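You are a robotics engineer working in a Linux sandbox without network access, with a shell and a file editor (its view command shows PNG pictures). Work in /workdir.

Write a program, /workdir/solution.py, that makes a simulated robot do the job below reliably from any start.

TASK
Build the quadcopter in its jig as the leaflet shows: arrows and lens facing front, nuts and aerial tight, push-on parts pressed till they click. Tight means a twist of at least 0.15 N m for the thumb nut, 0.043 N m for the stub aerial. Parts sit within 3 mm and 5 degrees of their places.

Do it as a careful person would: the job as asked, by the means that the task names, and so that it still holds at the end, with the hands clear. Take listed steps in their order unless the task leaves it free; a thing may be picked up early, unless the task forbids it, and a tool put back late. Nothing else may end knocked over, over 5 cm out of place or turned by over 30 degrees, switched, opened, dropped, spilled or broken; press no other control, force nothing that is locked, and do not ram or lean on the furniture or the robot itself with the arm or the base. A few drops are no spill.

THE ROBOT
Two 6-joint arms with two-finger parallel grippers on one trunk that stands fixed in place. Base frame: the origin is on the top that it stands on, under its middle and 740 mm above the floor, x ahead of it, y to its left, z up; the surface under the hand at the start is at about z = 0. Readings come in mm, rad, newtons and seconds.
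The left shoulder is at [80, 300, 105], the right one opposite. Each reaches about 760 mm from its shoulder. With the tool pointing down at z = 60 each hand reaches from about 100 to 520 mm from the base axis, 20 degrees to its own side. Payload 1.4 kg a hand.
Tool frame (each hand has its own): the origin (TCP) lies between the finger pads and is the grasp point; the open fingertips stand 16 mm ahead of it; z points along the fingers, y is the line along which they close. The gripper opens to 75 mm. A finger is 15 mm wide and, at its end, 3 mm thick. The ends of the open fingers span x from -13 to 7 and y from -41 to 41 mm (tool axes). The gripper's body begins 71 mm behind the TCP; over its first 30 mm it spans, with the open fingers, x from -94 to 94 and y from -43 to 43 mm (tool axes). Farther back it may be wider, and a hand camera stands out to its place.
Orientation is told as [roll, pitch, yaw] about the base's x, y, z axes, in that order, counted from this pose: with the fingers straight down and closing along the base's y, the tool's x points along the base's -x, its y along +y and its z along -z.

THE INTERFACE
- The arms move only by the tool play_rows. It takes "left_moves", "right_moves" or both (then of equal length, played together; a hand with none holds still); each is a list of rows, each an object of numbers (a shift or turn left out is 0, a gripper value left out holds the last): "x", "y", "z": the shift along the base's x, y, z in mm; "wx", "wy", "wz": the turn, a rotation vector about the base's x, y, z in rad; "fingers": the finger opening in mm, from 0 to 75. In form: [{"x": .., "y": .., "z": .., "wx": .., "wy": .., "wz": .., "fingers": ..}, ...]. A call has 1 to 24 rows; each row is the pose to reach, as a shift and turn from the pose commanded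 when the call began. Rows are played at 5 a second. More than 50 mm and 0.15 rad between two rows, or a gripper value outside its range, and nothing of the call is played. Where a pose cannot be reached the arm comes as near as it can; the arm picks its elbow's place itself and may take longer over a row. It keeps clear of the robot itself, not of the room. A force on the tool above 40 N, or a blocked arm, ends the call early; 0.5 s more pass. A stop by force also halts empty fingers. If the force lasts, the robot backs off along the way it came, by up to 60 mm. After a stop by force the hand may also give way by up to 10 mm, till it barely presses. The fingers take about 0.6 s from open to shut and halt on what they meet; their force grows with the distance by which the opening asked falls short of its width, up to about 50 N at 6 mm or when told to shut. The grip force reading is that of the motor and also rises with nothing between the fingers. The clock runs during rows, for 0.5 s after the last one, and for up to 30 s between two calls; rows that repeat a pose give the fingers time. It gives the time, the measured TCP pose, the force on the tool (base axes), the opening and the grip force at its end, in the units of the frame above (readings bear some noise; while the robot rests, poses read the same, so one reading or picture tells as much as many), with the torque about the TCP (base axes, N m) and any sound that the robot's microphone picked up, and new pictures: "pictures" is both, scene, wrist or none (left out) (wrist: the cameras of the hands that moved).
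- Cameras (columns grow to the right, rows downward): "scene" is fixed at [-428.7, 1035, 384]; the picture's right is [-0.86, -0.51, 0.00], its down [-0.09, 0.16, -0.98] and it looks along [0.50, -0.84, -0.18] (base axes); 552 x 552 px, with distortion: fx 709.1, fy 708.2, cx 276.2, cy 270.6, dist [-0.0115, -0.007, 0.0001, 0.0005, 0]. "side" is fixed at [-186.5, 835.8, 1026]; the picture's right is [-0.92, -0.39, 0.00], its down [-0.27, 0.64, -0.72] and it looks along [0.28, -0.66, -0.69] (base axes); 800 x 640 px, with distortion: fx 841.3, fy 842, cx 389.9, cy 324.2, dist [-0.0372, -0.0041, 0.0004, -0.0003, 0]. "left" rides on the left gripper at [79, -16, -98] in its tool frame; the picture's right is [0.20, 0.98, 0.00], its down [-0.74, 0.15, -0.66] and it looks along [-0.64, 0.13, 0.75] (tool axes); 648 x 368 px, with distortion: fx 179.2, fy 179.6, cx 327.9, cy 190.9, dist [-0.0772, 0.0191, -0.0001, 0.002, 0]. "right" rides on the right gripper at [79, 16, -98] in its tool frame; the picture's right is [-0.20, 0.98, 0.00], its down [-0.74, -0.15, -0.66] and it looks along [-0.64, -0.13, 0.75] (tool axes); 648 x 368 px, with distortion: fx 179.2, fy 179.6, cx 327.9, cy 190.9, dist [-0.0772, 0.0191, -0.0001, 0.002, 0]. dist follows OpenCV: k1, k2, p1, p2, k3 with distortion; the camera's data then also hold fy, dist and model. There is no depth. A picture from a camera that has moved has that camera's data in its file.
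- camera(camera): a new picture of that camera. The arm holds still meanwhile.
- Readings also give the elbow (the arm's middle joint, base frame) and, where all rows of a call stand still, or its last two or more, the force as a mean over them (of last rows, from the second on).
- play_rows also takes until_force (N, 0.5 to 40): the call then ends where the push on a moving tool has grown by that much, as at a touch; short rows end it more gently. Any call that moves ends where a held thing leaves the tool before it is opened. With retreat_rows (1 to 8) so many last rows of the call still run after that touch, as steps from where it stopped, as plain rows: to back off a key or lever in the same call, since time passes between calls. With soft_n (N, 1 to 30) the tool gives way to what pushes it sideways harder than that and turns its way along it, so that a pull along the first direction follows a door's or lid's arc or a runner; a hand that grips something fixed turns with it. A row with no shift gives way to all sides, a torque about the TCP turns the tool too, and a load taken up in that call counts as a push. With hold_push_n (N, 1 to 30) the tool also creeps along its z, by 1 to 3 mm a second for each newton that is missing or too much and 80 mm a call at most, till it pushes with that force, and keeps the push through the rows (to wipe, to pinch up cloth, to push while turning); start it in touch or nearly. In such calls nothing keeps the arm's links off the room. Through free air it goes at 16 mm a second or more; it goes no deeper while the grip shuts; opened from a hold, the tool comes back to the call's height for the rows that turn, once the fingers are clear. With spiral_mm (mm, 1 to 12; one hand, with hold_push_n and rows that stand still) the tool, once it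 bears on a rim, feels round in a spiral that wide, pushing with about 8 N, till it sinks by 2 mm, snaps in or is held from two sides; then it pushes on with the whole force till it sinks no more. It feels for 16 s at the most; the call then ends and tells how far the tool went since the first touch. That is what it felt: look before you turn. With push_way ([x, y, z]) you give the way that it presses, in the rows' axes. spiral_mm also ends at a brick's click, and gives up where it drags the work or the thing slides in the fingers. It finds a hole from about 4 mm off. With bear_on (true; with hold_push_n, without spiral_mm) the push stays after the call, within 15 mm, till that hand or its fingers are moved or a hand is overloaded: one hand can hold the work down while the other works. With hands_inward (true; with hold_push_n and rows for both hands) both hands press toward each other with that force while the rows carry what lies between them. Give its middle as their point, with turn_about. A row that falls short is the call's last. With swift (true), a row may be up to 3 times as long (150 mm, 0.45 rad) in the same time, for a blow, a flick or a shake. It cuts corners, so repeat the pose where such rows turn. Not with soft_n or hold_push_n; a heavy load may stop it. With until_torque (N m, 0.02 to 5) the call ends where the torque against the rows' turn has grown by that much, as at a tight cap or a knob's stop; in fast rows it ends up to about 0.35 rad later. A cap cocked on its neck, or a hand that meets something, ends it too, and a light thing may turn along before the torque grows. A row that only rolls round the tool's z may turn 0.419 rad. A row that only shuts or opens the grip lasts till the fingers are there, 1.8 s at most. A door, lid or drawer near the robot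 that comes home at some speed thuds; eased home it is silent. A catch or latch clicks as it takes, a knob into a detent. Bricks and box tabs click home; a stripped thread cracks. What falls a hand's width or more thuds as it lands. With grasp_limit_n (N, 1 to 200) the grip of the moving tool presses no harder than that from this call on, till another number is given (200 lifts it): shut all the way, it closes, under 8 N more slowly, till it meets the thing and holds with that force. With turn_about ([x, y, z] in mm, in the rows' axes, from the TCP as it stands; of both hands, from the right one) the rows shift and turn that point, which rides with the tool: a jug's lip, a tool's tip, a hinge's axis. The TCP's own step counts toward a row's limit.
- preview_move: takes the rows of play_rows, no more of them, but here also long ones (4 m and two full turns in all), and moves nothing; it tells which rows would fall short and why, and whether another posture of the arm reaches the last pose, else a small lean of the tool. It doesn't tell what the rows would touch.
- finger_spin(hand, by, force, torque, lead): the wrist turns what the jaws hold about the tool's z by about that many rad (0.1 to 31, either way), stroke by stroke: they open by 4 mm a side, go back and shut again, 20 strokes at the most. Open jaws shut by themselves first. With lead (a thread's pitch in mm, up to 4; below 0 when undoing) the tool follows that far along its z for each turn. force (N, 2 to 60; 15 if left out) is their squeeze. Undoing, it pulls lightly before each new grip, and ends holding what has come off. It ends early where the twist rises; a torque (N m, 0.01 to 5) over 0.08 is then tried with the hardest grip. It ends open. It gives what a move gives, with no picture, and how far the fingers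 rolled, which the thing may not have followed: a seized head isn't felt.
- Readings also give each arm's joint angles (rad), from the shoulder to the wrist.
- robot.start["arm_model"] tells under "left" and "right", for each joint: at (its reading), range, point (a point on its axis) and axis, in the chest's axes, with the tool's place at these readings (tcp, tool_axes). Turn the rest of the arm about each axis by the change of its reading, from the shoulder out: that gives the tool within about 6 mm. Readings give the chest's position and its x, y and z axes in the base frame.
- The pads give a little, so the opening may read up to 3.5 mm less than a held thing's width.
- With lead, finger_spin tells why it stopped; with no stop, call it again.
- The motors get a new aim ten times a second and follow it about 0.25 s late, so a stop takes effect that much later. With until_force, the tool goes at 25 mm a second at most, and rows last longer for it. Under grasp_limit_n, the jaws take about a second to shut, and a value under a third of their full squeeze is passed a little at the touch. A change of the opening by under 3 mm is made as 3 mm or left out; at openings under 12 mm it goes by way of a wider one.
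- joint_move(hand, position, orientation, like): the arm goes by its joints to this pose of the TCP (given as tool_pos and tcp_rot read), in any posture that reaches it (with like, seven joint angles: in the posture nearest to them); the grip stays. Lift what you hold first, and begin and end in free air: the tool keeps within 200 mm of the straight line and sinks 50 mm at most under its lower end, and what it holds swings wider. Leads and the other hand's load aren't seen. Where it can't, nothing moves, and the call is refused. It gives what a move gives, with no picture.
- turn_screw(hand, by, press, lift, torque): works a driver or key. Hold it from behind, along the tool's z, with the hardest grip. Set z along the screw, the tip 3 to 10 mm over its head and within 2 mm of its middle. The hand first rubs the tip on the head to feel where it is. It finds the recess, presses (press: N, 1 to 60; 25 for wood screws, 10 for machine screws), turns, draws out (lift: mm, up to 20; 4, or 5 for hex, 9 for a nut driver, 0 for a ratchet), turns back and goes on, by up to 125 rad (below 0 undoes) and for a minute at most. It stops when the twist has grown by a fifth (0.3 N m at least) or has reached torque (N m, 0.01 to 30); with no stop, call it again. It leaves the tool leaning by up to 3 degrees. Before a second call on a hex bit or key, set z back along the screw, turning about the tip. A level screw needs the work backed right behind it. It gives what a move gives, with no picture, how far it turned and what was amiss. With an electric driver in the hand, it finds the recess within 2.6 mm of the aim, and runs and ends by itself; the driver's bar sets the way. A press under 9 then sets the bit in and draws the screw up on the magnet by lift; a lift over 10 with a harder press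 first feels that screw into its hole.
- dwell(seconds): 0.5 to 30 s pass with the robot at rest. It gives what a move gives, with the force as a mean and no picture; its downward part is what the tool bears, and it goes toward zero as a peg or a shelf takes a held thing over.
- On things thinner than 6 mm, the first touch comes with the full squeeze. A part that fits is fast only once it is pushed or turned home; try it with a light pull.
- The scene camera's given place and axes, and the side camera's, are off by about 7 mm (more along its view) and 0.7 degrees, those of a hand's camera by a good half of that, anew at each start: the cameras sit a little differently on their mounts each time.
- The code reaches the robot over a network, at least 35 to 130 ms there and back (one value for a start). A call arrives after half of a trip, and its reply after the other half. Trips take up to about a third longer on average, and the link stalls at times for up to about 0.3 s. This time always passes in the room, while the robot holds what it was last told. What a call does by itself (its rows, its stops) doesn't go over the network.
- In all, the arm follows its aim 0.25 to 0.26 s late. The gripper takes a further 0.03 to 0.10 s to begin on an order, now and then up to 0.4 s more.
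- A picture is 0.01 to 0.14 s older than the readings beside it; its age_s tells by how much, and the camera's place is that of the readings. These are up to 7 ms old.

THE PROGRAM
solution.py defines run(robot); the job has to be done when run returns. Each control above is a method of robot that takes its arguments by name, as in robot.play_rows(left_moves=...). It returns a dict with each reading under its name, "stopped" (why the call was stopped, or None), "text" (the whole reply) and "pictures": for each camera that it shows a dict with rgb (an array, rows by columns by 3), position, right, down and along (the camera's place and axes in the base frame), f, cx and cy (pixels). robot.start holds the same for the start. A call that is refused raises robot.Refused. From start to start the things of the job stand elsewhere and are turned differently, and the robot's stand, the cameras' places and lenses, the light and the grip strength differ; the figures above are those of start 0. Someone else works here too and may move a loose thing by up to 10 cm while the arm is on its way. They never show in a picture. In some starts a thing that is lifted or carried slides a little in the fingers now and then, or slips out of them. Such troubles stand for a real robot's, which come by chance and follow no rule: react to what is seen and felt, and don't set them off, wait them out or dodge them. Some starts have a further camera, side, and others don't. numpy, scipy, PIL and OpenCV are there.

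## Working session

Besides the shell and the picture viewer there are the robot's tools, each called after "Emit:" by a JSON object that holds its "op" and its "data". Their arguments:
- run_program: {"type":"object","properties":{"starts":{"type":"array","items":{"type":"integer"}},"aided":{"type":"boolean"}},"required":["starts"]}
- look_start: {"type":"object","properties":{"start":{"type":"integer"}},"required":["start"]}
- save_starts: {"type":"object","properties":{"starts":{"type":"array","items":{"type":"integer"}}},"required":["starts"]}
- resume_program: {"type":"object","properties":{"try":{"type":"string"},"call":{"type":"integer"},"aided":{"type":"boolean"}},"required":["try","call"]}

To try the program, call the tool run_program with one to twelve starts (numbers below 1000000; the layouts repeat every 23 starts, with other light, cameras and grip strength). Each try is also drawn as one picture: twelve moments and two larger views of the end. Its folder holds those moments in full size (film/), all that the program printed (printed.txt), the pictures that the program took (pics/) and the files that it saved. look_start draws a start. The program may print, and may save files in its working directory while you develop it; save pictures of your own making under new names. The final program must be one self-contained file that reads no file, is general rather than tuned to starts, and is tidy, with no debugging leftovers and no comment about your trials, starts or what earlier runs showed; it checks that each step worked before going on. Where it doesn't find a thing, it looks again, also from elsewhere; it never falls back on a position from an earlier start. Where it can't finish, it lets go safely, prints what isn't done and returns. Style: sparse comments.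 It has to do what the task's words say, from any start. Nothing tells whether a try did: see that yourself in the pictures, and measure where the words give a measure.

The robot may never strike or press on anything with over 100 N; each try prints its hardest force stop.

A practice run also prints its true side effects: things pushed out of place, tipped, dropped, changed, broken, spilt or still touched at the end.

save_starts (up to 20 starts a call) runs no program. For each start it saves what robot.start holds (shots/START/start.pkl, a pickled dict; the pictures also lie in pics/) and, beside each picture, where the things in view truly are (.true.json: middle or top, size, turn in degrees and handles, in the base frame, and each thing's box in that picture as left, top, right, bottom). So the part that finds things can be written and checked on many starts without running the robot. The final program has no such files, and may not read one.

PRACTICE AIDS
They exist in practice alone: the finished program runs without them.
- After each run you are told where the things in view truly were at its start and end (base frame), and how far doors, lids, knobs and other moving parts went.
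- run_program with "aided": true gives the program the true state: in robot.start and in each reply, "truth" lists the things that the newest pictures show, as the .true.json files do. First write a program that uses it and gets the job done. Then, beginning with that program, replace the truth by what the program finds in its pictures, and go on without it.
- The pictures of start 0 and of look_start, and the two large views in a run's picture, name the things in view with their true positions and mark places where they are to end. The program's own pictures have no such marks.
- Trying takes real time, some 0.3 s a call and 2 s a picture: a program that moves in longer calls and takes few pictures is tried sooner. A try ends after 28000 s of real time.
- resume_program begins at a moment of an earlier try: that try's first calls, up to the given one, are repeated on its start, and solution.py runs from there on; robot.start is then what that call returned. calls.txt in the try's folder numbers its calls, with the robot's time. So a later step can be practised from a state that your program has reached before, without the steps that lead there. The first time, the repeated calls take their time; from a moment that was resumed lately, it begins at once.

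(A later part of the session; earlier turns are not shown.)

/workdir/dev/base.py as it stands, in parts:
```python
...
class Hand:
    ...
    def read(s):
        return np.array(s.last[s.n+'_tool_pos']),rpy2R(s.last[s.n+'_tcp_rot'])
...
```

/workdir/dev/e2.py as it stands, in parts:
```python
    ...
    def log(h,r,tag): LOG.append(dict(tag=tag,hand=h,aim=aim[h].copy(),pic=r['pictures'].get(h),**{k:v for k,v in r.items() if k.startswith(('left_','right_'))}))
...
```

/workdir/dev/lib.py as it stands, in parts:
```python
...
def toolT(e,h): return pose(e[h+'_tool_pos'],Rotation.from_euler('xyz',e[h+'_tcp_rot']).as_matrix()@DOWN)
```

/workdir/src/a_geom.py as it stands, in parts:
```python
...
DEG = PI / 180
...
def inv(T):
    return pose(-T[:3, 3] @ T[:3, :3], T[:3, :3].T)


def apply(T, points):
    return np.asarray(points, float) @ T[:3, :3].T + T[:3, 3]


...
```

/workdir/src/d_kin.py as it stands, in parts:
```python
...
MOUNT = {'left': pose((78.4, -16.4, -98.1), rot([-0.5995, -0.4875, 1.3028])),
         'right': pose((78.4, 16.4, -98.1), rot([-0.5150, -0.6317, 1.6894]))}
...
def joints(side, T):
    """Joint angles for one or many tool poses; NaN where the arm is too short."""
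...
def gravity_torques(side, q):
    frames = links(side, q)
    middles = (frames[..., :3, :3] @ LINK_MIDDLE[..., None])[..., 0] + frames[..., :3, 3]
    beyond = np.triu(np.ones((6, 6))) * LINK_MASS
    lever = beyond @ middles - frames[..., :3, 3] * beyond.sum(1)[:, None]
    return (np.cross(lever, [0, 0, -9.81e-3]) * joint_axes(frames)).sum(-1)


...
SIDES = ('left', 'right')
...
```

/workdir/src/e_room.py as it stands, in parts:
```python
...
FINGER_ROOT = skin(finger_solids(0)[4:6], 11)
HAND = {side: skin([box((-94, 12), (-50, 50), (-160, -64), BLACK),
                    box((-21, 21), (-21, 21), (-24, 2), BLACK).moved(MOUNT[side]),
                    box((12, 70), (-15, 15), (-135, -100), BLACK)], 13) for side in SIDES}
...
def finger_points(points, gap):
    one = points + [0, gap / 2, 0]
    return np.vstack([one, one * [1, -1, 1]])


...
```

```bash
cd /workdir && cat src/e_room.py src/f_find.py dev/e2.py dev/lib.py dev/tools.py dev/m.py; cat /tmp/q.py; cat /tmp/fake.py
```

```text
# ---------------------------------------------------------------- room to move

def skin(solids, spacing):
    """Points over the surfaces of convex solids."""
    points = []
    for s in solids:
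        for tri in s.points[ConvexHull(s.points).simplices]:
            n = int(norm(tri - tri[[1, 2, 0]]).max() / spacing * 2) + 1
            points += [np.array([(i, j, n - i - j) for i in range(n + 1) for j in range(n + 1 - i)]) / n @ tri]
    points = np.vstack(points)
    corners = np.vstack([s.points for s in solids if len(s.points) < 12] + [points[:1]])
    return np.vstack([corners, points[np.unique((points / spacing).round(), axis=0, return_index=True)[1]]])


FINGER_TIP = skin(finger_solids(0)[3:4], 3)
FINGER_ROOT = skin(finger_solids(0)[4:6], 11)
HAND = {side: skin([box((-94, 12), (-50, 50), (-160, -64), BLACK),
                    box((-21, 21), (-21, 21), (-24, 2), BLACK).moved(MOUNT[side]),
                    box((12, 70), (-15, 15), (-135, -100), BLACK)], 13) for side in SIDES}
LINKS = [(2, skin([box((-45, 260), (-38, 38), (-40, 95), BLACK)], 40)),
         (3, skin([box((-40, 100), (-36, 36), (-108, 35), BLACK)], 25))]
BULK = [(1, (0, 0, 60), 50), (1, (0, 0, 160), 45), (2, (0, 0, 10), 60), (2, (90, 0, 60), 42), (2, (170, 0, 60), 42),
        (3, (0, 0, 0), 50), (3, (55, 0, -70), 50), (5, (0, 0, -20), 50), (5, (0, 0, -100), 85),
        (5, (-120, 0, -60), 38), (5, (-44, 0, -150), 48)]


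def finger_points(points, gap):
    one = points + [0, gap / 2, 0]
    return np.vstack([one, one * [1, -1, 1]])


def placed(T, points):
    """Points in many frames at once: (..., n, 3)."""
    return points @ np.swapaxes(T[..., :3, :3], -1, -2) + T[..., None, :3, 3]


def bulk(side, q):
    """Middles of the balls that stand for an arm."""
    frames = links(side, q)
    return np.stack([placed(frames[..., k, :, :], np.array([at], float))[..., 0, :] for k, at, _ in BULK], -2)


class Heights:
    """A map of how high things stand, a cell to the millimetre."""

    ORIGIN, SHAPE = np.array([-300, -800]), (1600, 1250)

    def __init__(self, ground=None, solids=()):
        self.map = np.zeros(self.SHAPE, np.float32) if ground is None else ground.copy()
        for points in sorted(solids, key=lambda p: p[:, 2].max()):
            cells = points[:, :2] - self.ORIGIN
            lo = np.maximum(cells.min(0).astype(int) - 1, 0)
            patch = self.map[lo[1]:int(cells[:, 1].max()) + 3, lo[0]:int(cells[:, 0].max()) + 3]
            if patch.size:
                outline = cv2.convexHull(np.round((cells - lo) * 8).astype(np.int32))
                mask = cv2.fillConvexPoly(np.zeros(patch.shape, np.uint8), outline, 1, shift=3)
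                np.maximum(patch, mask * np.float32(points[:, 2].max()), out=patch)
        self.wider = {0: self.map}

    @classmethod
    def cells(cls):
        return np.meshgrid(np.arange(cls.SHAPE[1]) + cls.ORIGIN[0], np.arange(cls.SHAPE[0]) + cls.ORIGIN[1])

    def above(self, points, margin):
        """The points' heights over whatever stands within margin of them."""
        if margin not in self.wider:
            grown = self.map
            for k in range(margin):
                grown = cv2.dilate(grown, cv2.getStructuringElement(cv2.MORPH_RECT if k % 2 else cv2.MORPH_CROSS, (3, 3)))
            self.wider[margin] = grown
        i = np.clip((points[..., 1] - self.ORIGIN[1] + 0.5).astype(int), 0, self.SHAPE[0] - 1)
        j = np.clip((points[..., 0] - self.ORIGIN[0] + 0.5).astype(int), 0, self.SHAPE[1] - 1)
        return points[..., 2] - self.wider[margin][i, j]

    def room(self, side, q, gap, extra=0, load=None):
        """By how much the arm clears everything at these true joint angles; extra widens the margins."""
        frames = links(side, q)
        tool = frames[..., -1, :, :] @ FLANGE
        body = np.vstack([finger_points(FINGER_ROOT, gap), HAND[side]])
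        tips = finger_points(FINGER_TIP, gap) if load is None else np.vstack([finger_points(FINGER_TIP, gap), load])
        room = np.minimum(self.above(placed(tool, tips[::3] if extra > 4 else tips), 2 + extra).min(-1),
                          self.above(placed(tool, body), 6 + extra).min(-1) - 3)
        for k, points in LINKS:
            room = np.minimum(room, self.above(placed(frames[..., k, :, :], points), 6 + extra).min(-1) - 10)
        return room


# ---------------------------------------------------------------- finding things in a picture

def tones(rgb):
    """Brightness and two colour ratios, on a logarithmic scale."""
    log = np.log(np.maximum(rgb, 0) + 12)
    return np.stack([log.mean(-1), log[..., 0] - log[..., 1], log[..., 2] - log[..., 1]], -1)


def likeness(seen, wanted, slack=0.33):
    """How well (0 to 1) tones match, allowing for shade and sheen."""
    d, depth = seen - wanted, norm(wanted[..., 1:])
    way = unit(wanted[..., 1:] + 1e-6)
    along, across = (d[..., 1:] * way).sum(-1), d[..., 1] * way[..., 1] - d[..., 2] * way[..., 0]
    return np.exp(-0.5 * ((d[..., 0] / slack) ** 2 + (along / (0.05 + 0.3 * depth)) ** 2
                          + (across / (0.05 + 0.13 * depth)) ** 2))


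def grid(lo, hi, step):
    return np.stack(np.meshgrid(np.arange(lo[0], hi[0], step), np.arange(lo[1], hi[1], step)), -1)


def even_out(view, on_table, otherwise=None):
    """Scales the picture so that the table has its usual colour everywhere; on_table marks every fourth pixel."""
    small = cv2.resize(view.raw, on_table.shape[::-1], interpolation=cv2.INTER_AREA)
    tone = tones(small)
    view.table_colour = np.median(small[on_table], 0) if on_table.sum() > 150 or otherwise is None else otherwise
    d = tone - tones(view.table_colour)
    plain = on_table & (norm(d[..., 1:]) < 0.06) & (abs(d[..., 0]) < 0.6)
    shade = cv2.medianBlur(np.uint8(128 + 200 * np.where(plain, d[..., 0], 0)), 25)
    light = np.exp(cv2.resize(cv2.blur(np.float32(shade), (9, 9)), tuple(view.size)) / 200 - 0.64)
    view.image = np.float32(view.raw * (TABLE / view.table_colour) / light[..., None])
    view.tones = np.float32(tones(cv2.GaussianBlur(view.image, (0, 0), 0.7)))
    d = view.tones - tones(TABLE)
    view.bare = np.float32(np.exp(-0.5 * ((d[..., 0] / np.where(d[..., 0] > 0, 0.14, 0.2)) ** 2
                                          + (norm(d[..., 1:]) / 0.04) ** 2)))


def blots(view, colour, mask):
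    """Patches of a colour within the mask: middle and area in pixels."""
    colour = np.array(colour, float)
    like = np.max([likeness(view.tones, np.float32(tones(c))) for c in (colour, 0.68 * colour, 0.6 * colour + 0.3 * colour.mean())], 0)
    found = np.uint8((like * (1 - view.bare) > 0.45) & mask)
    found = cv2.morphologyEx(found, cv2.MORPH_CLOSE, np.ones((3, 3)))
    _, _, stats, middles = cv2.connectedComponentsWithStats(found)
    return [(m, a) for m, a in zip(middles[1:], stats[1:, cv2.CC_STAT_AREA]) if a >= 12]


class Look:
    """What a body would look like in a view, on a thinned-out set of pixels."""

    def __init__(self, view, body, pixels=500, others=()):
        uv = view.project(apply(body.T, body.model.corners))
        lo, hi = np.clip(uv.min(0) - 3, -60, view.size), np.clip(uv.max(0) + 4, 1, view.size + 60)
        step = max(1.0, np.sqrt(np.prod(np.maximum(hi - lo, 1)) / pixels))
        uv = grid(lo, np.maximum(hi, lo + 1), step)
        which, solid, depth, colour = view.trace([body, *others], view.rays(uv))
        own = (which == 0).reshape(uv.shape[:2])
        self.around = uv[(cv2.dilate(np.uint8(own), np.ones((3, 3))) > 0) & (which < 0).reshape(own.shape)]
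        self.uv, self.wanted, self.solid = uv[own], tones(colour[which == 0]), solid[which == 0]
        self.area = (step * depth[which == 0].mean() / view.focal[0]) ** 2 if own.any() else 0.0

    def scores(self, view, shifts):
        """Per shift and pixel: 1 where the picture shows the body, below 0 where it shows bare table."""
        uv = self.uv + shifts[:, None]
        like, bare = likeness(view.sample(uv, view.tones), self.wanted), view.sample(uv, view.bare)
        return (like * (1 - bare) - (1 - like) * (0.1 + 0.6 * bare)) * view.inside(uv, 0)


def resting(kind, rest, at, turn):
    return pose([at[0], at[1], 0], rz(turn)) @ kind.rests[rest]


def guesses(view, kind, rest, colour, middle, reach):
    """Poses in which a part would account for a patch of colour, the likeliest first."""
    T = kind.rests[rest]
    own = np.flatnonzero((kind.model.colours == colour).all(1))
    key = apply(T, kind.model.centres[own].mean(0))
    at = view.on_plane(middle, key[2])[0]
    span = 2 * PI / (kind.fold or 1) if rest == 0 else 2 * PI
    turns = [0] if not kind.fold and abs(T[2, 2]) > 0.9 else np.arange(0, span - 0.01, 5 * DEG if kind.radius > 40 else 15 * DEG)
    shifts = grid((-reach, -reach), (reach + 0.1, reach + 0.1), reach / 3).reshape(-1, 2)
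    found = []
    for turn in turns:
        body = Body(kind.model, resting(kind, rest, at - rz(turn) @ key, turn))
        look = Look(view, body)
        if len(look.uv) > 5:
            total = look.scores(view, shifts).sum(1) * look.area
            found.append((total.max(), turn, shifted(body.T, view.on_plane(middle + shifts[total.argmax()], key[2])[0] - at)))
    kept = []
    for total, turn, T in sorted(found, key=lambda f: -f[0]):
        if total > 0.8 * max(f[0] for f in found) and all(abs(wrap(turn - t, span)) > 0.7 for t, _ in kept):
            kept.append((turn, T))
    return [T for _, T in kept[:4]]


def judge(view, body, others=()):
    """Leaves in the body the share of its area that looks right (match) and that area in square mm (merit)."""
    look = Look(view, body, 2500, view.with_riders(list(others)))
    scores = look.scores(view, np.zeros((1, 2)))[0]
    body.match = scores.mean() if len(scores) > 5 else 0.0
    body.merit = scores.sum() * look.area * (0.3 + body.support)


def find_jig(view, mask):
    """The jig in a view whose pose is only roughly known, or None."""
    best = None
    for middle, area in blots(view, YELLOW, mask):
        at = view.on_plane(middle, DECK)[0]
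        if not 40 < area * (norm(at - view.T[:3, 3]) / view.focal[0]) ** 2 < 1500:
            continue
        for T in guesses(view, JIG, 0, YELLOW, middle, 9):
            rough = Body(JIG.model, T)
            judge(view, rough)
            for farther in (0, -0.07, 0.07) if rough.match > 0.1 else ():
                body = Body(JIG.model, shifted(T, farther * (at - view.T[:3, 3])), spread_of(15, 4))
                fit([view], [body], (10, 7, 5, 4, 3, 2))
                if body.extent > 500 and body.support > (best.support if best else 0.45):
                    best = body
    return best
import pickle,time
np.set_printoptions(precision=2,suppress=True,linewidth=170)
def toolT(e,h): return pose(e[h+'_tool_pos'],Rotation.from_euler('xyz',e[h+'_tcp_rot']).as_matrix()@DOWN)
def ground0():
    x,y=Heights.cells()
    g=np.clip((x-465)*1.6,55,270); g[(x>720)|(y<-570)|(y>640)]=900; g[y>480]=np.maximum(g[y>480],75)
    g[np.hypot(x,y)<55]=900; g[np.hypot(x-60,abs(y)-300)<55]=170
    return g.astype(np.float32)
TURNS=np.array([rz(a)@ry(-p)@rx(s)@DOWN for a in np.arange(24)*PI/12 for p in (-0.2,0,0.15,0.3,0.45,0.6) for s in (-0.3,0,0.3)])
def look(H,side,P,dists,qnow,qother):
    ray=MOUNT[side][:3,:3]@unit(np.array([0,-0.42,1]))
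    T=np.array([pose(P-R@(MOUNT[side][:3,3]+d*ray),R) for R in TURNS for d in dists]); dd=np.tile(dists,len(TURNS))
    ok=slack(side,T)>0.1; T=T[ok]; dd=dd[ok]; q=joints(side,T)
    R_=np.array([b[2] for b in BULK]); ob=bulk([s for s in SIDES if s!=side][0],qother)
    ok=(H.room(side,q,75,12)>15)&(q[:,2]<2.5)&((norm(bulk(side,q)[:,:,None]-ob)-R_-R_[:,None]).min((1,2))>20); T=T[ok]; q=q[ok]; dd=dd[ok]
    cost=3*(1+(T[:,:3,:3]@ray)[:,2])+0.1*abs(q-qnow).max(1)+abs(dd-dists[0])/150
    for k in np.argsort(cost)[:40]:
        if H.room(side,qnow+np.linspace(0.3,1,15)[:,None]*(q[k]-qnow),75,12).min()>5: return q[k]
def run(robot):
    H=Heights(ground0()); LOG=[]; last=robot.start
    aim={h:joints(h,toolT(last,h)) for h in SIDES}
    def log(h,r,tag): LOG.append(dict(tag=tag,hand=h,aim=aim[h].copy(),pic=r['pictures'].get(h),**{k:v for k,v in r.items() if k.startswith(('left_','right_'))}))
    for h in SIDES: log(h,last,'start')
    def go(h,q,tag,pics='wrist'):
        for n in range(2,60):
            Ts=forward(h,aim[h]+np.linspace(0,1,n+1)[:,None]*(q-aim[h])); st=np.array([gap_between(a,b) for a,b in zip(Ts[1:],Ts)])
            if norm(st[:,:3]).max()<40 and norm(st[:,3:]).max()<0.14: break
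        Ts=list(Ts)+[Ts[-1]]*2
        for k in range(0,len(Ts)-1,24):
            rows=[dict(zip(('x','y','z','wx','wy','wz'),map(float,gap_between(T,Ts[k])))) for T in Ts[k+1:k+25]]
            r=robot.play_rows(**{h+'_moves':rows},pictures=pics if k+25>=len(Ts) else 'none')
            if r['stopped'] or 'out of reach' in r['text']: print('STOP',h,tag,r['stopped'],[l for l in r['text'].split('\n') if 'reach' in l])
        aim[h]=q; log(h,r,tag); return r
    park={h:joints(h,pose([260,s*370,160],rz(s*0.35)@DOWN)) for h,s in zip(SIDES,(1,-1))}
    go('right',park['right'],'park','none'); go('left',park['left'],'park','none')
    for h,s,o in (('left',1,'right'),('right',-1,'left')):
        for x,y in [(170,450),(390,450),(570,400),(540,200),(400,50),(220,20),(110,140),(290,260)]:
            q=look(H,h,np.array([x,s*y,0.]),[250,220,290,330],aim[h],aim[o])
            if q is None: print('none',h,x,y); continue
            go(h,q,'survey')
        go(h,park[h],'park','none')
    pickle.dump(LOG,open('log.pkl','wb'))
import glob as _g
for f in sorted(_g.glob('/workdir/src/[a-y]_*.py'))+['/workdir/dev/tools.py']: exec(compile(open(f).read(),f,'exec'))
def toolT(e,h): return pose(e[h+'_tool_pos'],Rotation.from_euler('xyz',e[h+'_tcp_rot']).as_matrix()@DOWN)
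import pickle,json,glob,sys,time,os
np.set_printoptions(precision=2,suppress=True,linewidth=170)
def draw(view,e,scale=3,crop=None,gamma=0.8,pad=15):
    uv=e.uv if e is not None else np.zeros((0,2))
    if crop is None:
        if len(uv)==0: crop=(0,0,648,368)
        else:
            lo=np.maximum(uv.min(0)-pad,0).astype(int); hi=np.minimum(uv.max(0)+pad,view.size).astype(int); crop=(*lo,*hi)
    x0,y0,x1,y1=crop
    im=(255*np.clip(view.image[y0:y1,x0:x1]/255,0,1)**gamma).astype(np.uint8)
    im=cv2.resize(im,None,fx=scale,fy=scale,interpolation=cv2.INTER_CUBIC)
    for k,p in enumerate(uv):
        q=(p-[x0,y0]+0.5)*scale-0.5
        good=hasattr(e,'miss') and e.score[k]>0.25 and abs(e.miss[k])<0.8
        cv2.circle(im,(int(q[0]*8),int(q[1]*8)),6,(0,255,0) if good else (255,0,255),-1,cv2.LINE_AA,3)
    return im[:,:,::-1].copy()
def montage(ims,cols,name='a',labels=None):
    h=max(i.shape[0] for i in ims); w=max(i.shape[1] for i in ims)
    W=np.zeros((((len(ims)+cols-1)//cols)*h,cols*w,3),np.uint8)
    for i,im in enumerate(ims):
        im=im.copy()
        if labels: cv2.putText(im,str(labels[i]),(3,12),0,0.42,(0,255,255),1)
        W[i//cols*h:i//cols*h+im.shape[0],i%cols*w:i%cols*w+im.shape[1]]=im
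    cv2.imwrite('/workdir/pics/%s.png'%name,W)
def rectify(c,o,a,b,ra,rb,S,grid=10,gamma=0.7):
    A=np.arange(ra[0],ra[1],1/S*np.sign(ra[1]-ra[0])); B=np.arange(rb[0],rb[1],1/S*np.sign(rb[1]-rb[0]))
    P=np.array(o)+A[None,:,None]*np.array(a)+B[:,None,None]*np.array(b)
    uv=c.project(P).astype(np.float32)
    im=cv2.remap(c.image,uv[...,0],uv[...,1],cv2.INTER_CUBIC)
    im=(255*np.clip(im/255.,0,1)**gamma).astype(np.uint8)
    if grid:
        for v in range(int(np.ceil(min(ra)/grid))*grid,int(max(ra))+1,grid):
            x=int(abs(v-ra[0])*S); cv2.putText(im,str(v),(x-6,10),0,0.3,(255,255,0),1)
            for w in range(int(np.ceil(min(rb)/grid))*grid,int(max(rb))+1,grid):
                y=int(abs(w-rb[0])*S)
                if x<im.shape[1] and y<im.shape[0]: im[y:y+2,x:x+2]=(0,255,255)
        for w in range(int(np.ceil(min(rb)/grid))*grid,int(max(rb))+1,grid): cv2.putText(im,str(w),(0,int(abs(w-rb[0])*S)+3),0,0.3,(255,255,0),1)
    return im[:,:,::-1].copy()
def fit_dims(make,D,keys,groups,reach=2,rounds=3,sig=3.0,verbose=True):
    """groups: list of (views,bodies); bodies[0] uses the model being measured."""
    D0=dict(D)
    for rd in range(rounds):
        M=Model(make(D))
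        dP=[]
        for k in keys:
            D2=dict(D); D2[k]+=0.01
            c=np.vstack([s.points for s in make(D2)])
            dP.append((c[M.first]*(1-M.share[:,None])+c[M.second]*M.share[:,None]-M.points)/0.01)
        dP=np.array(dP)
        Hs=np.eye(len(keys))/sig**2; gs=np.array([D0[k]-D[k] for k in keys])/sig**2
        sup=[]
        for views,bodies in groups:
            bodies[0].model=M
            free=[i for i in views+bodies if i.spread is not None]
            for i in free:
                if not hasattr(i,'T0'): i.T0=i.T
            es=fit(views,bodies,(reach,reach))
            sup.append(bodies[0].support)
            n=6*len(free); H=np.zeros((n+len(keys),)*2); g=np.zeros(n+len(keys))
            sl={id(i):slice(6*k,6*k+6) for k,i in enumerate(free)}
            for i in free:
                info=np.linalg.inv(i.spread); H[sl[id(i)],sl[id(i)]]+=info; g[sl[id(i)]]+=info@gap_between(i.T0,i.T)
            for v,e in zip(views,es):
                r,world,slope=e.residuals(v,bodies); J=np.zeros((len(r),len(g)))
                if v.spread is not None: J[:,sl[id(v)]]=-np.c_[slope,np.cross(world-v.T[:3,3],slope)]
                for b,body in enumerate(bodies):
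                    m=e.body==b
                    if body.spread is not None: J[m,sl[id(body)]]=np.c_[slope[m],np.cross(world[m]-body.T[:3,3],slope[m])]
                m=e.body==0
                J[m,n:]=np.einsum('kni,ni->nk',dP[:,e.index[m]],slope[m]@bodies[0].T[:3,:3])
                w=e.weight*e.score/(1+(r/(0.6*reach))**2)**2
                H+=J.T@(J*w[:,None]); g+=J.T@(w*r)
            if n:
                X=np.linalg.solve(H[:n,:n],H[:n,n:]); Hs+=H[n:,n:]-H[n:,:n]@X; gs+=g[n:]-X.T@g[:n]
            else: Hs+=H; gs+=g
        st=np.linalg.solve(Hs,gs)
        for k,s in zip(keys,st): D[k]+=float(np.clip(1.3*s,-2,2))
        if verbose: print('round',rd,'support %.3f'%np.mean(sup),'maxstep %.2f'%abs(st).max())
    sd=np.sqrt(np.diag(np.linalg.inv(Hs)))
    print(', '.join('%s=%.2f%s'%(k,D[k],'' if s<0.15 else '(%.1f)'%s) for k,s in zip(keys,sd)))
    return D
def colours(groups):
    acc={}
    for views,bodies in groups:
        for v in views:
            uv=v.project(apply(bodies[0].T,bodies[0].model.corners)); lo=np.maximum(uv.min(0),2); hi=np.minimum(uv.max(0),v.size-3)
            if (hi<=lo).any(): continue
            g=np.stack(np.meshgrid(np.arange(lo[0],hi[0]),np.arange(lo[1],hi[1])),-1)
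            wh,so,de,col=v.trace(v.with_riders(bodies),v.rays(g.reshape(-1,2)))
            im=v.sample(g.reshape(-1,2))
            key=np.where(wh==0,so,-1).reshape(g.shape[:2]).astype(np.float32)
            core=(cv2.erode(key,np.ones((3,3)))==cv2.dilate(key,np.ones((3,3)))).ravel()&(wh==0)
            for s in np.unique(so[core]):
                m=core&(so==s); c0=bodies[0].model.colours[s]; sh=col[m].sum(1)/c0.sum()
                for nm,mm in (('top',sh>0.9),('side',sh<0.75)):
                    if mm.sum()>2: acc.setdefault((tuple(int(x) for x in c0),nm),[]).append(np.median(im[m][mm],0))
    for k in sorted(acc): print(k,len(acc[k]),np.median(acc[k],0).round(),np.percentile(np.mean(acc[k],1),[10,90]).round())
import sys,glob,cv2,numpy as np
# montage: m.py out cols scale crop(x0,y0,x1,y1|-) files...
out,cols,sc,crop=sys.argv[1],int(sys.argv[2]),float(sys.argv[3]),sys.argv[4]
ims=[]
for f in sys.argv[5:]:
    im=cv2.imread(f)
    if crop!='-':
        x0,y0,x1,y1=map(int,crop.split(',')); im=im[y0:y1,x0:x1]
    im=cv2.resize(im,None,fx=sc,fy=sc,interpolation=cv2.INTER_CUBIC if sc>1 else cv2.INTER_AREA)
    cv2.putText(im,f.split('/')[-1][:-4],(4,14),0,0.45,(0,255,255),1); ims.append(im)
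h=max(i.shape[0] for i in ims); w=max(i.shape[1] for i in ims)
rows=(len(ims)+cols-1)//cols
W=np.zeros((rows*h,cols*w,3),np.uint8)
for i,im in enumerate(ims): W[i//cols*h:i//cols*h+im.shape[0],i%cols*w:i%cols*w+im.shape[1]]=im
cv2.imwrite('/workdir/pics/'+out+'.png',W)
exec(open('dev/lib.py').read())
ims=[]
for s in range(4):
    L=pickle.load(open(f'runs/007_start{s}/log.pkl','rb'))
    for i,e in enumerate(L):
        if i not in (8,17): continue
        h=e['hand']; v=View(e['pic']); v.riders=[(gripper_model(75),inv(MOUNT[h]))]
        g=grid((1.5,1.5),v.size,4); P=v.on_plane(g,0); on=(v.trace(v.with_riders([]),v.rays(g))[0]<0)&(P[:,0]>80)&(P[:,0]<480)&(abs(P[:,1])<330)
        t=time.time(); even_out(v,on.reshape(g.shape[:2])); t1=time.time()-t
        m=cv2.resize(np.uint8(on.reshape(g.shape[:2])),tuple(v.size))>0; print([(x.round().tolist(),int(a)) for x,a in blots(v,YELLOW,m)]); b=find_jig(v,m)
        print(s,h,v.table_colour,'%.2f %.2f'%(t1,time.time()-t),b and (b.T[:3,3],rotvec(b.T)/DEG,round(b.support,2),round(b.extent)))
        ims.append(draw(v,fit([v],[b],(2,))[0] if b else None,1,crop=(100,0,548,260)))
montage(ims,3)
exec(open('solution.py').read())
class R:
    start=pickle.load(open('shots/0/start.pkl','rb'))
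    def play_rows(s,**k): print(len([v for kk,v in k.items() if 'moves' in kk][0]),end=' '); return dict(s.start,stopped=None,text='')
print(len(FINGER_TIP),len(FINGER_ROOT),len(HAND['left']),[len(p) for k,p in LINKS])
import os; os.chdir('/tmp'); t=time.time(); run(R()); print(time.time()-t)
for e in pickle.load(open('log.pkl','rb')): T=forward(e['hand'],e['aim']); print(e['tag'],e['aim'],T[:3,3],(T@MOUNT[e['hand']])[:3,3])
```

View /workdir/start0/pics/000_side.png

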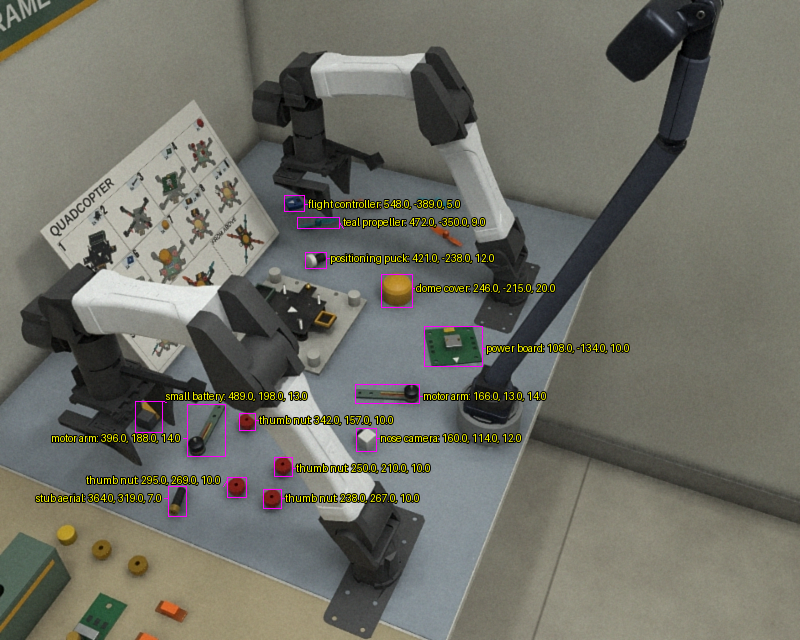

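```bash
cd /workdir && python -c "
import json
t=json.load(open('start0/pics/000_side.true.json')) if __import__('os').path.exists('start0/pics/000_side.true.json') else None
print(t)
" | cut -c1-1500; ls shots/0 shots/0/pics; python -c "
import json,glob
for f in glob.glob('/workdir/shots/0/pics/*.true.json')[:1]:
    t=json.load(open(f)); print(f); print(json.dumps(t)[:2500])
"
```

```text
None
shots/0:
pics
start.pkl

shots/0/pics:
000_left.json
000_left.png
000_left.true.json
000_right.json
000_right.png
000_right.true.json
000_scene.json
000_scene.png
000_scene.true.json
000_side.json
000_side.png
000_side.true.json
/workdir/shots/0/pics/000_side.true.json
{"time_s": 0.0, "things": [{"name": "motor arm", "centre": [304.0, 113.0, 14.0], "size": [102.0, 25.0, 28.0], "yaw": -177.0, "tilt": 0, "foot_top_z": [0.0, 28.0]}, {"name": "motor arm", "centre": [166.0, 13.0, 14.0], "size": [102.0, 25.0, 28.0], "yaw": -161.0, "tilt": 0, "foot_top_z": [0.0, 28.0], "box": [355, 384, 419, 403]}, {"name": "motor arm", "centre": [453.0, 48.0, 14.0], "size": [102.0, 25.0, 28.0], "yaw": 169.0, "tilt": 0, "foot_top_z": [0.0, 28.0]}, {"name": "motor arm", "centre": [396.0, 188.0, 14.0], "size": [102.0, 25.0, 28.0], "yaw": 98.0, "tilt": 0, "foot_top_z": [0.0, 28.0], "box": [187, 404, 225, 456]}, {"name": "power board", "centre": [108.0, -134.0, 10.0], "size": [86.0, 86.0, 19.0], "yaw": -150.0, "tilt": 0, "foot_top_z": [0.0, 19.0], "box": [424, 326, 482, 366]}, {"name": "small battery", "centre": [489.0, 198.0, 13.0], "size": [56.0, 29.0, 26.0], "yaw": 88.0, "tilt": 0, "foot_top_z": [0.0, 26.0], "box": [135, 401, 162, 432]}, {"name": "thumb nut", "centre": [342.0, 157.0, 10.0], "size": [25.0, 25.0, 19.0], "yaw": -91.0, "tilt": 0, "foot_top_z": [0.0, 19.0], "box": [239, 413, 255, 430]}, {"name":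 "thumb nut", "centre": [250.0, 210.0, 10.0], "size": [25.0, 25.0, 19.0], "yaw": -90.0, "tilt": 0, "foot_top_z": [0.0, 19.0], "box": [274, 457, 292, 476]}, {"name": "thumb nut", "centre": [295.0, 269.0, 10.0], "size": [25.0, 25.0, 19.0], "yaw": -129.0, "tilt": 0, "foot_top_z": [0.0, 19.0], "box": [227, 477, 246, 497]}, {"name": "thumb nut", "centre": [238.0, 267.0, 10.0], "size": [25.0, 25.0, 19.0], "yaw": -121.0, "tilt": 0, "foot_top_z": [0.0, 19.0], "box": [263, 489, 281, 508]}, {"name": "flight controller", "centre": [548.0, -389.0, 5.0], "size": [32.0, 32.0, 9.0], "yaw": 136.0, "tilt": 0, "foot_top_z": [0.0, 9.0], "box": [284, 195, 304, 211]}, {"name": "dome cover", "centre": [246.0, -215.0, 20.0], "size": [55.0, 55.0, 40.0], "yaw": -71.0, "tilt": 0, "foot_top_z": [0.0, 40.0], "box": [381, 274, 412, 307]}, {"name": "nose camera", "centre": [160.0, 114.0, 12.0], "size": [22.0, 27.0, 24.0], "yaw": 71.0, "tilt": 0, "foot_top_z": [0.0, 24.0], "box": [356, 428, 376, 451]}, {"name": "stub aerial", "centre": [364.0, 319.0, 7.0], "size": [15.0, 15.0, 42.0], "yaw": -75.0, "tilt": 92, "foot_top_z": [-1.0, 15.0], "box": [168, 486, 186, 516]}, {"name": "positioning puck", "centre": [421.0, -238.0, 12.0], "size": [26.0, 26.0, 34.0], "yaw": -117.0, "tilt": 81, "foot_top_z": [-4.0, 27.0], "box": [305, 252, 326, 268]}, {"name": "teal propeller", "centre":
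```

```bash
cd /workdir && cat > /tmp/sag.py <<'EOF'
exec(open('dev/lib.py').read())
for s in range(4):
    L=pickle.load(open(f'runs/007_start{s}/log.pkl','rb'))
    prev={}
    rows=[]
    for e in L:
        h=e['hand']; q=joints(h,toolT(e,h)); 
        if h in prev:
            d=e['aim']-prev[h]; rows.append((h,(q-e['aim'])/DEG,d/DEG,gravity_torques(h,q),e[h+'_force'],q))
        prev[h]=e['aim']
    if s==0:
        for r in rows: print(r[0][0],r[1],r[2].round(),r[3][1:5],r[4])
    for h in SIDES:
      out=[]
      for j in range(6):
        R=[r for r in rows if r[0]==h and abs(r[2][j])>3]
        A=np.array([[np.sign(r[2][j]),r[3][j]] for r in R]); b=np.array([r[1][j] for r in R])
        if j in(0,5): A=A[:,:1]
        if len(R)<3: out.append('-'); continue
        x=np.linalg.lstsq(A,b,rcond=None)[0]; out.append('%s~%.2f'%(x.round(3),np.std(b-A@x)))
      print(s,h,' | '.join(out))
EOF
python /tmp/sag.py
```

```text
r [ 0.29  0.84 -0.75 -0.09  0.11  0.24] [-20. -30.  26.   2.   0.   0.] [ 5.01  5.36  0.17 -0.  ] [1.1, 0.0, 0.9]
l [-0.25  0.03 -0.12 -0.03 -0.12  0.09] [ 20. -29.  23.   5.  -0.  -0.] [4.89 5.36 0.17 0.  ] [1.2, 0.0, 0.7]
l [-0.31  0.06 -0.14  0.1  -0.45  0.48] [ 65. -11.  17.  -2.  10. -64.] [ 3.27  5.3   0.05 -0.13] [-0.1, 0.5, -0.3]
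l [-0.01 -0.04  0.3   0.14  0.11  0.04] [-45.   4.   1. -28.  -1. -34.] [ 4.49  5.97  0.71 -0.12] [-0.6, 0.9, -0.6]
l [-0.04 -0.46  0.32 -0.36  0.07  0.16] [-20.  34. -56.  21.  -2.  -5.] [ 9.08  5.68  0.76 -0.1 ] [2.0, 0.5, 1.0]
l [ 0.    0.68 -0.59  0.54 -0.03  0.07] [-19.  -4.  15.  -9.   3.  10.] [ 8.83  5.86  0.68 -0.14] [1.0, 0.1, 0.0]
l [-0.21 -0.06 -0.12 -0.17 -0.1   0.12] [-22.   8.  -7.  15.   1.  -3.] [ 9.46  5.46  0.26 -0.15] [-1.8, 0.5, -0.4]
l [ 0.24  0.55 -0.59  0.62  0.19 -0.24] [-19. -19.  25.  -4.   0.  11.] [ 6.81  5.42  0.17 -0.15] [0.5, -1.2, 0.9]
l [-0.31  0.25 -0.41 -0.08 -0.36 -0.29] [ 17. -31.  30.   3.   9.  61.] [ 2.11  5.35  0.09 -0.21] [0.2, 0.7, 0.5]
l [-0.26 -0.5   0.43 -0.29  0.33  0.18] [ 38.  22. -21.   1. -10. -35.] [ 5.2   5.3   0.04 -0.13] [-0.1, 0.2, -0.1]
l [-0.19  0.32  0.31 -0.4   0.12 -0.25] [  6.  -3.  -5.   3. -10.  60.] [ 4.94  5.36  0.16 -0.  ] [0.7, 0.4, -0.3]
r [ 0.17  0.33 -0.27  0.33 -0.2   0.2 ] [ -6.  -6.  13.  -1.   9. -56.] [ 4.    5.24 -0.01 -0.12] [0.7, -0.2, 0.2]
r [-0.2   0.21 -0.26  0.19 -0.08  0.23] [ 18.  29. -32.  -2.   2. -27.] [ 8.4   5.39  0.16 -0.15] [0.0, 0.2, -1.1]
r [-0.34 -0.32  0.34  0.12  0.08 -0.12] [  7.   5. -20.  -4.  -1. -12.] [ 9.19  5.62  0.7  -0.14] [-0.5, 0.2, -1.9]
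r [-0.04  0.15  0.2   0.17 -0.16  0.19] [ 22.  -9.  21. -13.  -2.  -7.] [ 8.29  5.93  0.72 -0.11] [-0.1, 0.2, 0.1]
r [-0.01 -0.23  0.35 -0.37 -0.27 -0.06] [ 29.  11. -11.  17.   3.   2.] [ 9.33  5.49  0.27 -0.14] [-0.6, -1.5, -0.1]
r [ 0.1   0.63 -0.52  0.11  0.26 -0.19] [ 18. -15.  16.   0. -11.  18.] [ 7.31  5.43  0.2  -0.04] [0.5, 1.2, -0.1]
r [ 0.08  0.01 -0.06 -0.13  0.35 -0.24] [-33. -19.  27.   2. -18.  88.] [ 4.12  5.16 -0.1   0.18] [1.1, -0.4, 0.0]
r [ 0.13 -0.06  0.24  0.15 -0.21 -0.43] [-49.   7. -10.  -1.   8.  55.] [5.24 5.28 0.02 0.13] [-0.8, -0.8, 0.4]
r [-0.13  0.32  0.19 -0.29 -0.29  0.04] [ -6.  -3.  -5.   3.  10. -60.] [4.94 5.36 0.16 0.  ] [0.5, -0.3, -1.3]
0 left [-0.13]~0.11 | [-0.29  0.01]~0.23 | [-0.3  -0.01]~0.21 | [-0.27  0.1 ]~0.19 | [-0.25  0.09]~0.16 | [-0.19]~0.15
0 right [-0.1]~0.15 | [-0.27  0.02]~0.27 | [-0.23 -0.01]~0.29 | [-0.3  -0.23]~0.02 | [-0.25  0.23]~0.04 | [-0.18]~0.13
1 left [-0.02]~0.13 | [-0.39 -0.  ]~0.23 | [-0.31  0.  ]~0.29 | [-0.28 -0.12]~0.33 | [-0.23 -0.01]~0.11 | [-0.12]~0.19
1 right [-0.19]~1.03 | [-0.05 -0.07]~1.16 | [-0.62  0.01]~0.64 | [-0.62  0.18]~0.52 | [-1.28  1.68]~2.04 | [-2.98]~4.85
2 left [-0.14]~0.24 | [-0.33 -0.01]~0.18 | [-0.27  0.01]~0.30 | [-0.34 -0.22]~0.26 | [-0.29 -0.3 ]~0.10 | [-0.27]~0.21
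2 right [-0.42]~1.29 | [-0.22 -0.06]~1.35 | [-0.74  0.01]~0.83 | [-0.71  0.68]~1.07 | [-1.71  1.7 ]~2.79 | [-3.27]~6.17
3 left [-0.05]~0.16 | [-0.41 -0.01]~0.26 | [-0.24 -0.02]~0.27 | [-0.34  0.18]~0.35 | [-0.26 -0.11]~0.09 | [-0.17]~0.19
3 right [-0.24]~0.23 | [-0.44 -0.  ]~0.30 | [-0.28  0.01]~0.52 | [-0.96 -1.11]~0.17 | [-0.41 -0.2 ]~0.05 | [-0.17]~0.13
```

```bash
cd /workdir && cat > /tmp/sag.py <<'EOF'
exec(open('dev/lib.py').read())
for s in (1,2):
    L=pickle.load(open(f'runs/007_start{s}/log.pkl','rb'))
    prev={}
    for e in L:
        h=e['hand']; q=joints(h,toolT(e,h)); 
        if h in prev and h=='right':
            d=e['aim']-prev[h]; print(s,e['tag'],(q-e['aim'])/DEG,(d/DEG).round(),q,e[h+'_force'],e[h+'_tool_pos'])
        prev[h]=e['aim']
EOF
python /tmp/sag.py; cat runs/007_start1/printed.txt; cat runs/007_start1/calls.txt | cut -c1-200 | tail -12
```

```text
1 park [ 0.69  0.09 -0.52  0.44 -0.52 -1.37] [-20. -28.  26.   2.   0.   1.] [-0.33 -0.05  1.73  1.46  1.56 -0.01] [1.0, 3.5, 1.8] [261.1, -367.2, 161.9]
1 survey [ 3.32 -2.98 -2.12  3.64 -6.13  3.63] [ -6.  -6.  13.  -1.   9. -56.] [-0.39 -0.2   1.93  1.5   1.63 -0.9 ] [0.6, 24.9, 16.1] [200.3, -406.0, 149.3]
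1 survey [ 1.91 -2.27  1.32  2.87 -6.1  16.58] [ 18.  29. -32.  -2.   2. -27.] [-0.1   0.31  1.44  1.45  1.66 -1.15] [-10.8, 18.0, -0.8] [373.9, -387.2, 137.6]
1 survey [ 1.01 -0.31  0.97  1.4  -3.24  2.98] [  7.   5. -20.  -4.  -1. -12.] [-0.    0.43  1.08  1.36  1.7  -1.6 ] [-1.8, 4.5, -0.9] [494.1, -365.1, 195.8]
1 survey [-0.22  0.19  0.13  0.15 -0.25  0.15] [ 22.  -9.  21. -13.  -2.  -7.] [ 0.37  0.28  1.44  1.1   1.71 -1.77] [1.0, 0.6, 0.1] [480.8, -208.2, 165.0]
1 survey [-0.05 -0.14  0.14 -0.52 -0.03 -0.04] [ 29.  11. -11.  17.   3.   2.] [ 0.88  0.46  1.25  1.38  1.77 -1.74] [-0.3, -0.2, -0.2] [376.0, -33.8, 136.6]
1 survey [ 0.12  0.33 -0.11  0.13  0.36  0.01] [ 18. -15.  16.   0. -11.  18.] [ 1.19  0.22  1.53  1.4   1.58 -1.43] [-0.2, -0.1, -0.9] [219.2, -18.5, 138.4]
1 survey [ 0.25  0.03 -0.17  0.05  0.26  0.17] [-33. -19.  27.   2. -18.  88.] [ 0.63 -0.12  2.    1.43  1.26  0.11] [-0.1, 0.2, 1.1] [155.4, -161.9, 130.2]
1 survey [ 0.03 -0.29  0.41  0.03 -0.11 -0.39] [-49.   7. -10.  -1.   8.  55.] [-0.24 -0.01  1.84  1.41  1.39  1.06] [0.8, 0.2, 0.2] [294.9, -287.8, 135.9]
1 park [ 0.34  0.16  0.57  0.97 -1.12  0.28] [ -6.  -3.  -5.   3.  10. -60.] [-0.33 -0.05  1.75  1.47  1.55  0.02] [-0.6, 2.4, -1.6] [255.9, -363.6, 158.3]
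2 park [ 0.95  0.61 -0.58 -0.97 -2.31 -1.57] [-20. -30.  27.   0.   0.   0.] [-0.32 -0.04  1.73  1.44  1.53 -0.02] [2.2, 4.5, 1.9] [269.3, -363.6, 159.4]
2 survey [ 4.53 -3.13 -2.63  5.37 -8.32  0.94] [ -6.  -6.  13.  -1.   9. -56.] [-0.37 -0.21  1.92  1.53  1.59 -0.95] [6.0, 31.5, 16.7] [200.8, -396.9, 151.3]
2 survey [ 2.1  -2.68  1.93 10.69 -7.63 20.55] [ 18.  29. -32.  -2.   2. -27.] [-0.1   0.31  1.45  1.59  1.64 -1.08] [-15.6, 24.1, 0.5] [337.8, -376.9, 143.1]
2 survey [ 0.76  0.22  0.41  2.52 -3.65  3.04] [  7.   5. -20.  -4.  -1. -12.] [-0.    0.44  1.07  1.38  1.69 -1.59] [-3.5, 4.7, -3.2] [491.8, -365.8, 193.3]
2 survey [ 0.06  0.38 -0.07 -0.03 -0.35  0.31] [ 22.  -9.  21. -13.  -2.  -7.] [ 0.37  0.28  1.43  1.1   1.71 -1.77] [0.4, 0.6, 0.3] [481.6, -205.4, 164.9]
2 survey [-0.12 -0.77  0.96 -0.36 -0.2  -0.15] [ 29.  11. -11.  17.   3.   2.] [ 0.88  0.45  1.27  1.39  1.76 -1.74] [-2.8, -2.2, -1.0] [373.5, -36.8, 136.7]
2 survey [-0.19  0.65  0.03 -0.48  0.2  -0.3 ] [ 18. -15.  16.   0. -11.  18.] [ 1.19  0.22  1.54  1.39  1.57 -1.43] [0.4, 1.6, -0.2] [221.2, -17.0, 135.9]
2 survey [ 0.38  0.27 -0.28 -0.19  0.44 -0.11] [-33. -19.  27.   2. -18.  88.] [ 0.63 -0.12  2.    1.43  1.26  0.1 ] [1.1, -0.3, -0.2] [156.7, -161.4, 129.4]
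2 survey [ 0.16 -0.19  0.2  -0.01  0.06 -0.12] [-49.   7. -10.  -1.   8.  55.] [-0.23 -0.01  1.84  1.41  1.4   1.06] [-0.3, 0.0, 0.2] [296.0, -287.9, 136.1]
2 park [ 0.82  0.38  0.4   1.71 -1.44  0.76] [ -6.  -3.  -5.   3.  10. -60.] [-0.32 -0.05  1.75  1.49  1.55  0.02] [-0.7, 3.1, -2.1] [254.7, -360.0, 158.9]
9 21.8 s play_rows
10 24.9 s play_rows
11 27.5 s play_rows
12 29.9 s play_rows
13 32.2 s play_rows
14 34.0 s play_rows
15 36.0 s play_rows
16 38.3 s play_rows
17 40.3 s play_rows
18 44.5 s play_rows
19 48.2 s play_rows
20 50.7 s play_rows
```

```bash
cd /workdir && cat > /tmp/sag.py <<'EOF'
exec(open('dev/lib.py').read())
for s in (0,1,2,3):
    L=pickle.load(open(f'runs/007_start{s}/log.pkl','rb'))
    for e in L:
        h=e['hand']
        if h=='right':
            T=toolT(e,h); P=apply(T,np.vstack([HAND[h],finger_points(FINGER_ROOT,75)])); k=P[:,1].argmin()
            if P[k,1]<-420: print(s,e['tag'],P[k],apply(inv(T),P[k]),e[h+'_force'],(T@MOUNT[h])[:3,3])
EOF
python /tmp/sag.py; python dev/m.py a 2 0.7 - shots/1/pics/000_right.png shots/2/pics/000_right.png runs/007_start1/pics/*_right.png 2>&1 | head; ls runs/007_start1/pics runs/007_start1/film; ls shots/1/pics shots/2/pics
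```

```text
0 park [ 329.28 -465.89  202.43] [-94.  -67.5 -42.5] [1.1, 0.0, 0.9] [ 196.   -327.99  257.87]
0 survey [ 229.85 -493.71  179.28] [  9.  -67.5 -42.5] [0.7, -0.2, 0.2] [ 138.9  -449.82  248.19]
0 survey [ 371.86 -509.99  258.86] [ 113.59    2.22 -102.42] [0.0, 0.2, -1.1] [ 367.12 -473.79  247.69]
0 survey [ 467.45 -476.14  323.4 ] [ 113.59    2.22 -102.42] [-0.5, 0.2, -1.9] [ 455.29 -443.28  308.23]
0 survey [ 280.7  -420.7   273.39] [ -94.  -50. -160.] [-0.8, -0.8, 0.4] [ 296.03 -228.14  247.93]
0 park [ 325.91 -466.16  227.29] [-94.  -67.5 -70. ] [0.5, -0.3, -1.3] [ 193.2  -328.    256.49]
1 park [ 329.46 -461.03  231.29] [-94.  -67.5 -70. ] [1.0, 3.5, 1.8] [ 191.33 -328.23  260.14]
1 survey [ 229.8  -468.42  190.25] [  9.  -67.5 -42.5] [0.6, 24.9, 16.1] [ 134.45 -427.99  255.22]
1 survey [ 323.14 -475.54  251.69] [ 113.59    2.22 -102.42] [-10.8, 18.0, -0.8] [ 327.82 -438.47  243.84]
1 survey [ 463.37 -464.58  307.86] [ 113.59    2.22 -102.42] [-1.8, 4.5, -0.9] [ 451.24 -430.6   295.36]
1 survey [ 279.71 -420.94  273.66] [ -94.  -50. -160.] [0.8, 0.2, 0.2] [ 295.57 -228.48  247.79]
1 park [ 322.6  -461.1   224.15] [-94.  -67.5 -70. ] [-0.6, 2.4, -1.6] [ 190.   -324.15  259.  ]
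2 park [ 336.67 -458.55  228.23] [-94.  -67.5 -70. ] [2.2, 4.5, 1.9] [ 196.71 -327.6   256.73]
2 survey [ 237.34 -459.71  216.55] [  9.  -67.5 -70. ] [6.0, 31.5, 16.7] [ 136.97 -428.04  256.16]
2 survey [ 296.27 -465.63  260.57] [ 113.59    2.22 -102.42] [-15.6, 24.1, 0.5] [ 302.49 -428.69  253.14]
2 survey [ 462.83 -465.99  305.2 ] [ 113.59    2.22 -102.42] [-3.5, 4.7, -3.2] [ 450.58 -431.88  293.17]
2 survey [ 280.4  -420.48  274.36] [ -94.  -50. -160.] [-0.3, 0.0, 0.2] [ 296.67 -228.15  247.76]
2 park [ 322.12 -458.13  223.06] [-94.  -67.5 -70. ] [-0.7, 3.1, -2.1] [ 189.97 -321.5   260.72]
3 park [ 328.83 -463.66  202.16] [-94.  -67.5 -42.5] [0.5, -0.2, 1.7] [ 195.34 -326.23  258.28]
3 survey [ 229.62 -494.19  179.14] [  9.  -67.5 -42.5] [0.6, 0.2, 0.5] [ 138.52 -450.51  247.99]
3 survey [ 369.5  -511.75  259.63] [ 113.59    2.22 -102.42] [-0.9, -0.1, 0.0] [ 365.   -475.44  248.7 ]
3 survey [ 468.28 -474.07  325.58] [ 113.59    2.22 -102.42] [0.1, -0.6, 0.5] [ 456.2  -441.2   310.36]
3 survey [ 279.41 -420.77  273.97] [ -94.  -50. -160.] [-0.7, 1.2, -0.2] [ 294.98 -228.17  248.95]
3 park [ 326.94 -464.73  226.75] [-94.  -67.5 -70. ] [0.0, 0.3, -0.8] [ 193.67 -327.16  256.13]
runs/007_start1/film:
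00_0s.png
01_9s.png
02_9s.png
03_15s.png
04_22s.png
05_28s.png
06_28s.png
07_34s.png
08_40s.png
09_48s.png
10_48s.png
11_51s.png

runs/007_start1/pics:
000_left.json
000_left.png
000_right.json
000_right.png
000_scene.json
000_scene.png
000_side.json
000_side.png
003_left.json
003_left.png
005_left.json
005_left.png
006_left.json
006_left.png
007_left.json
007_left.png
009_left.json
009_left.png
010_left.json
010_left.png
011_left.json
011_left.png
013_left.json
013_left.png
016_right.json
016_right.png
017_right.json
017_right.png
018_right.json
018_right.png
020_right.json
020_right.png
021_right.json
021_right.png
022_right.json
022_right.png
024_right.json
024_right.png
025_right.json
025_right.png
shots/1/pics:
000_left.json
000_left.png
000_left.true.json
000_right.json
000_right.png
000_right.true.json
000_scene.json
000_scene.png
000_scene.true.json
000_side.json
000_side.png
000_side.true.json

shots/2/pics:
000_left.json
000_left.png
000_left.true.json
000_right.json
000_right.png
000_right.true.json
000_scene.json
000_scene.png
000_scene.true.json
000_side.json
000_side.png
000_side.true.json
```

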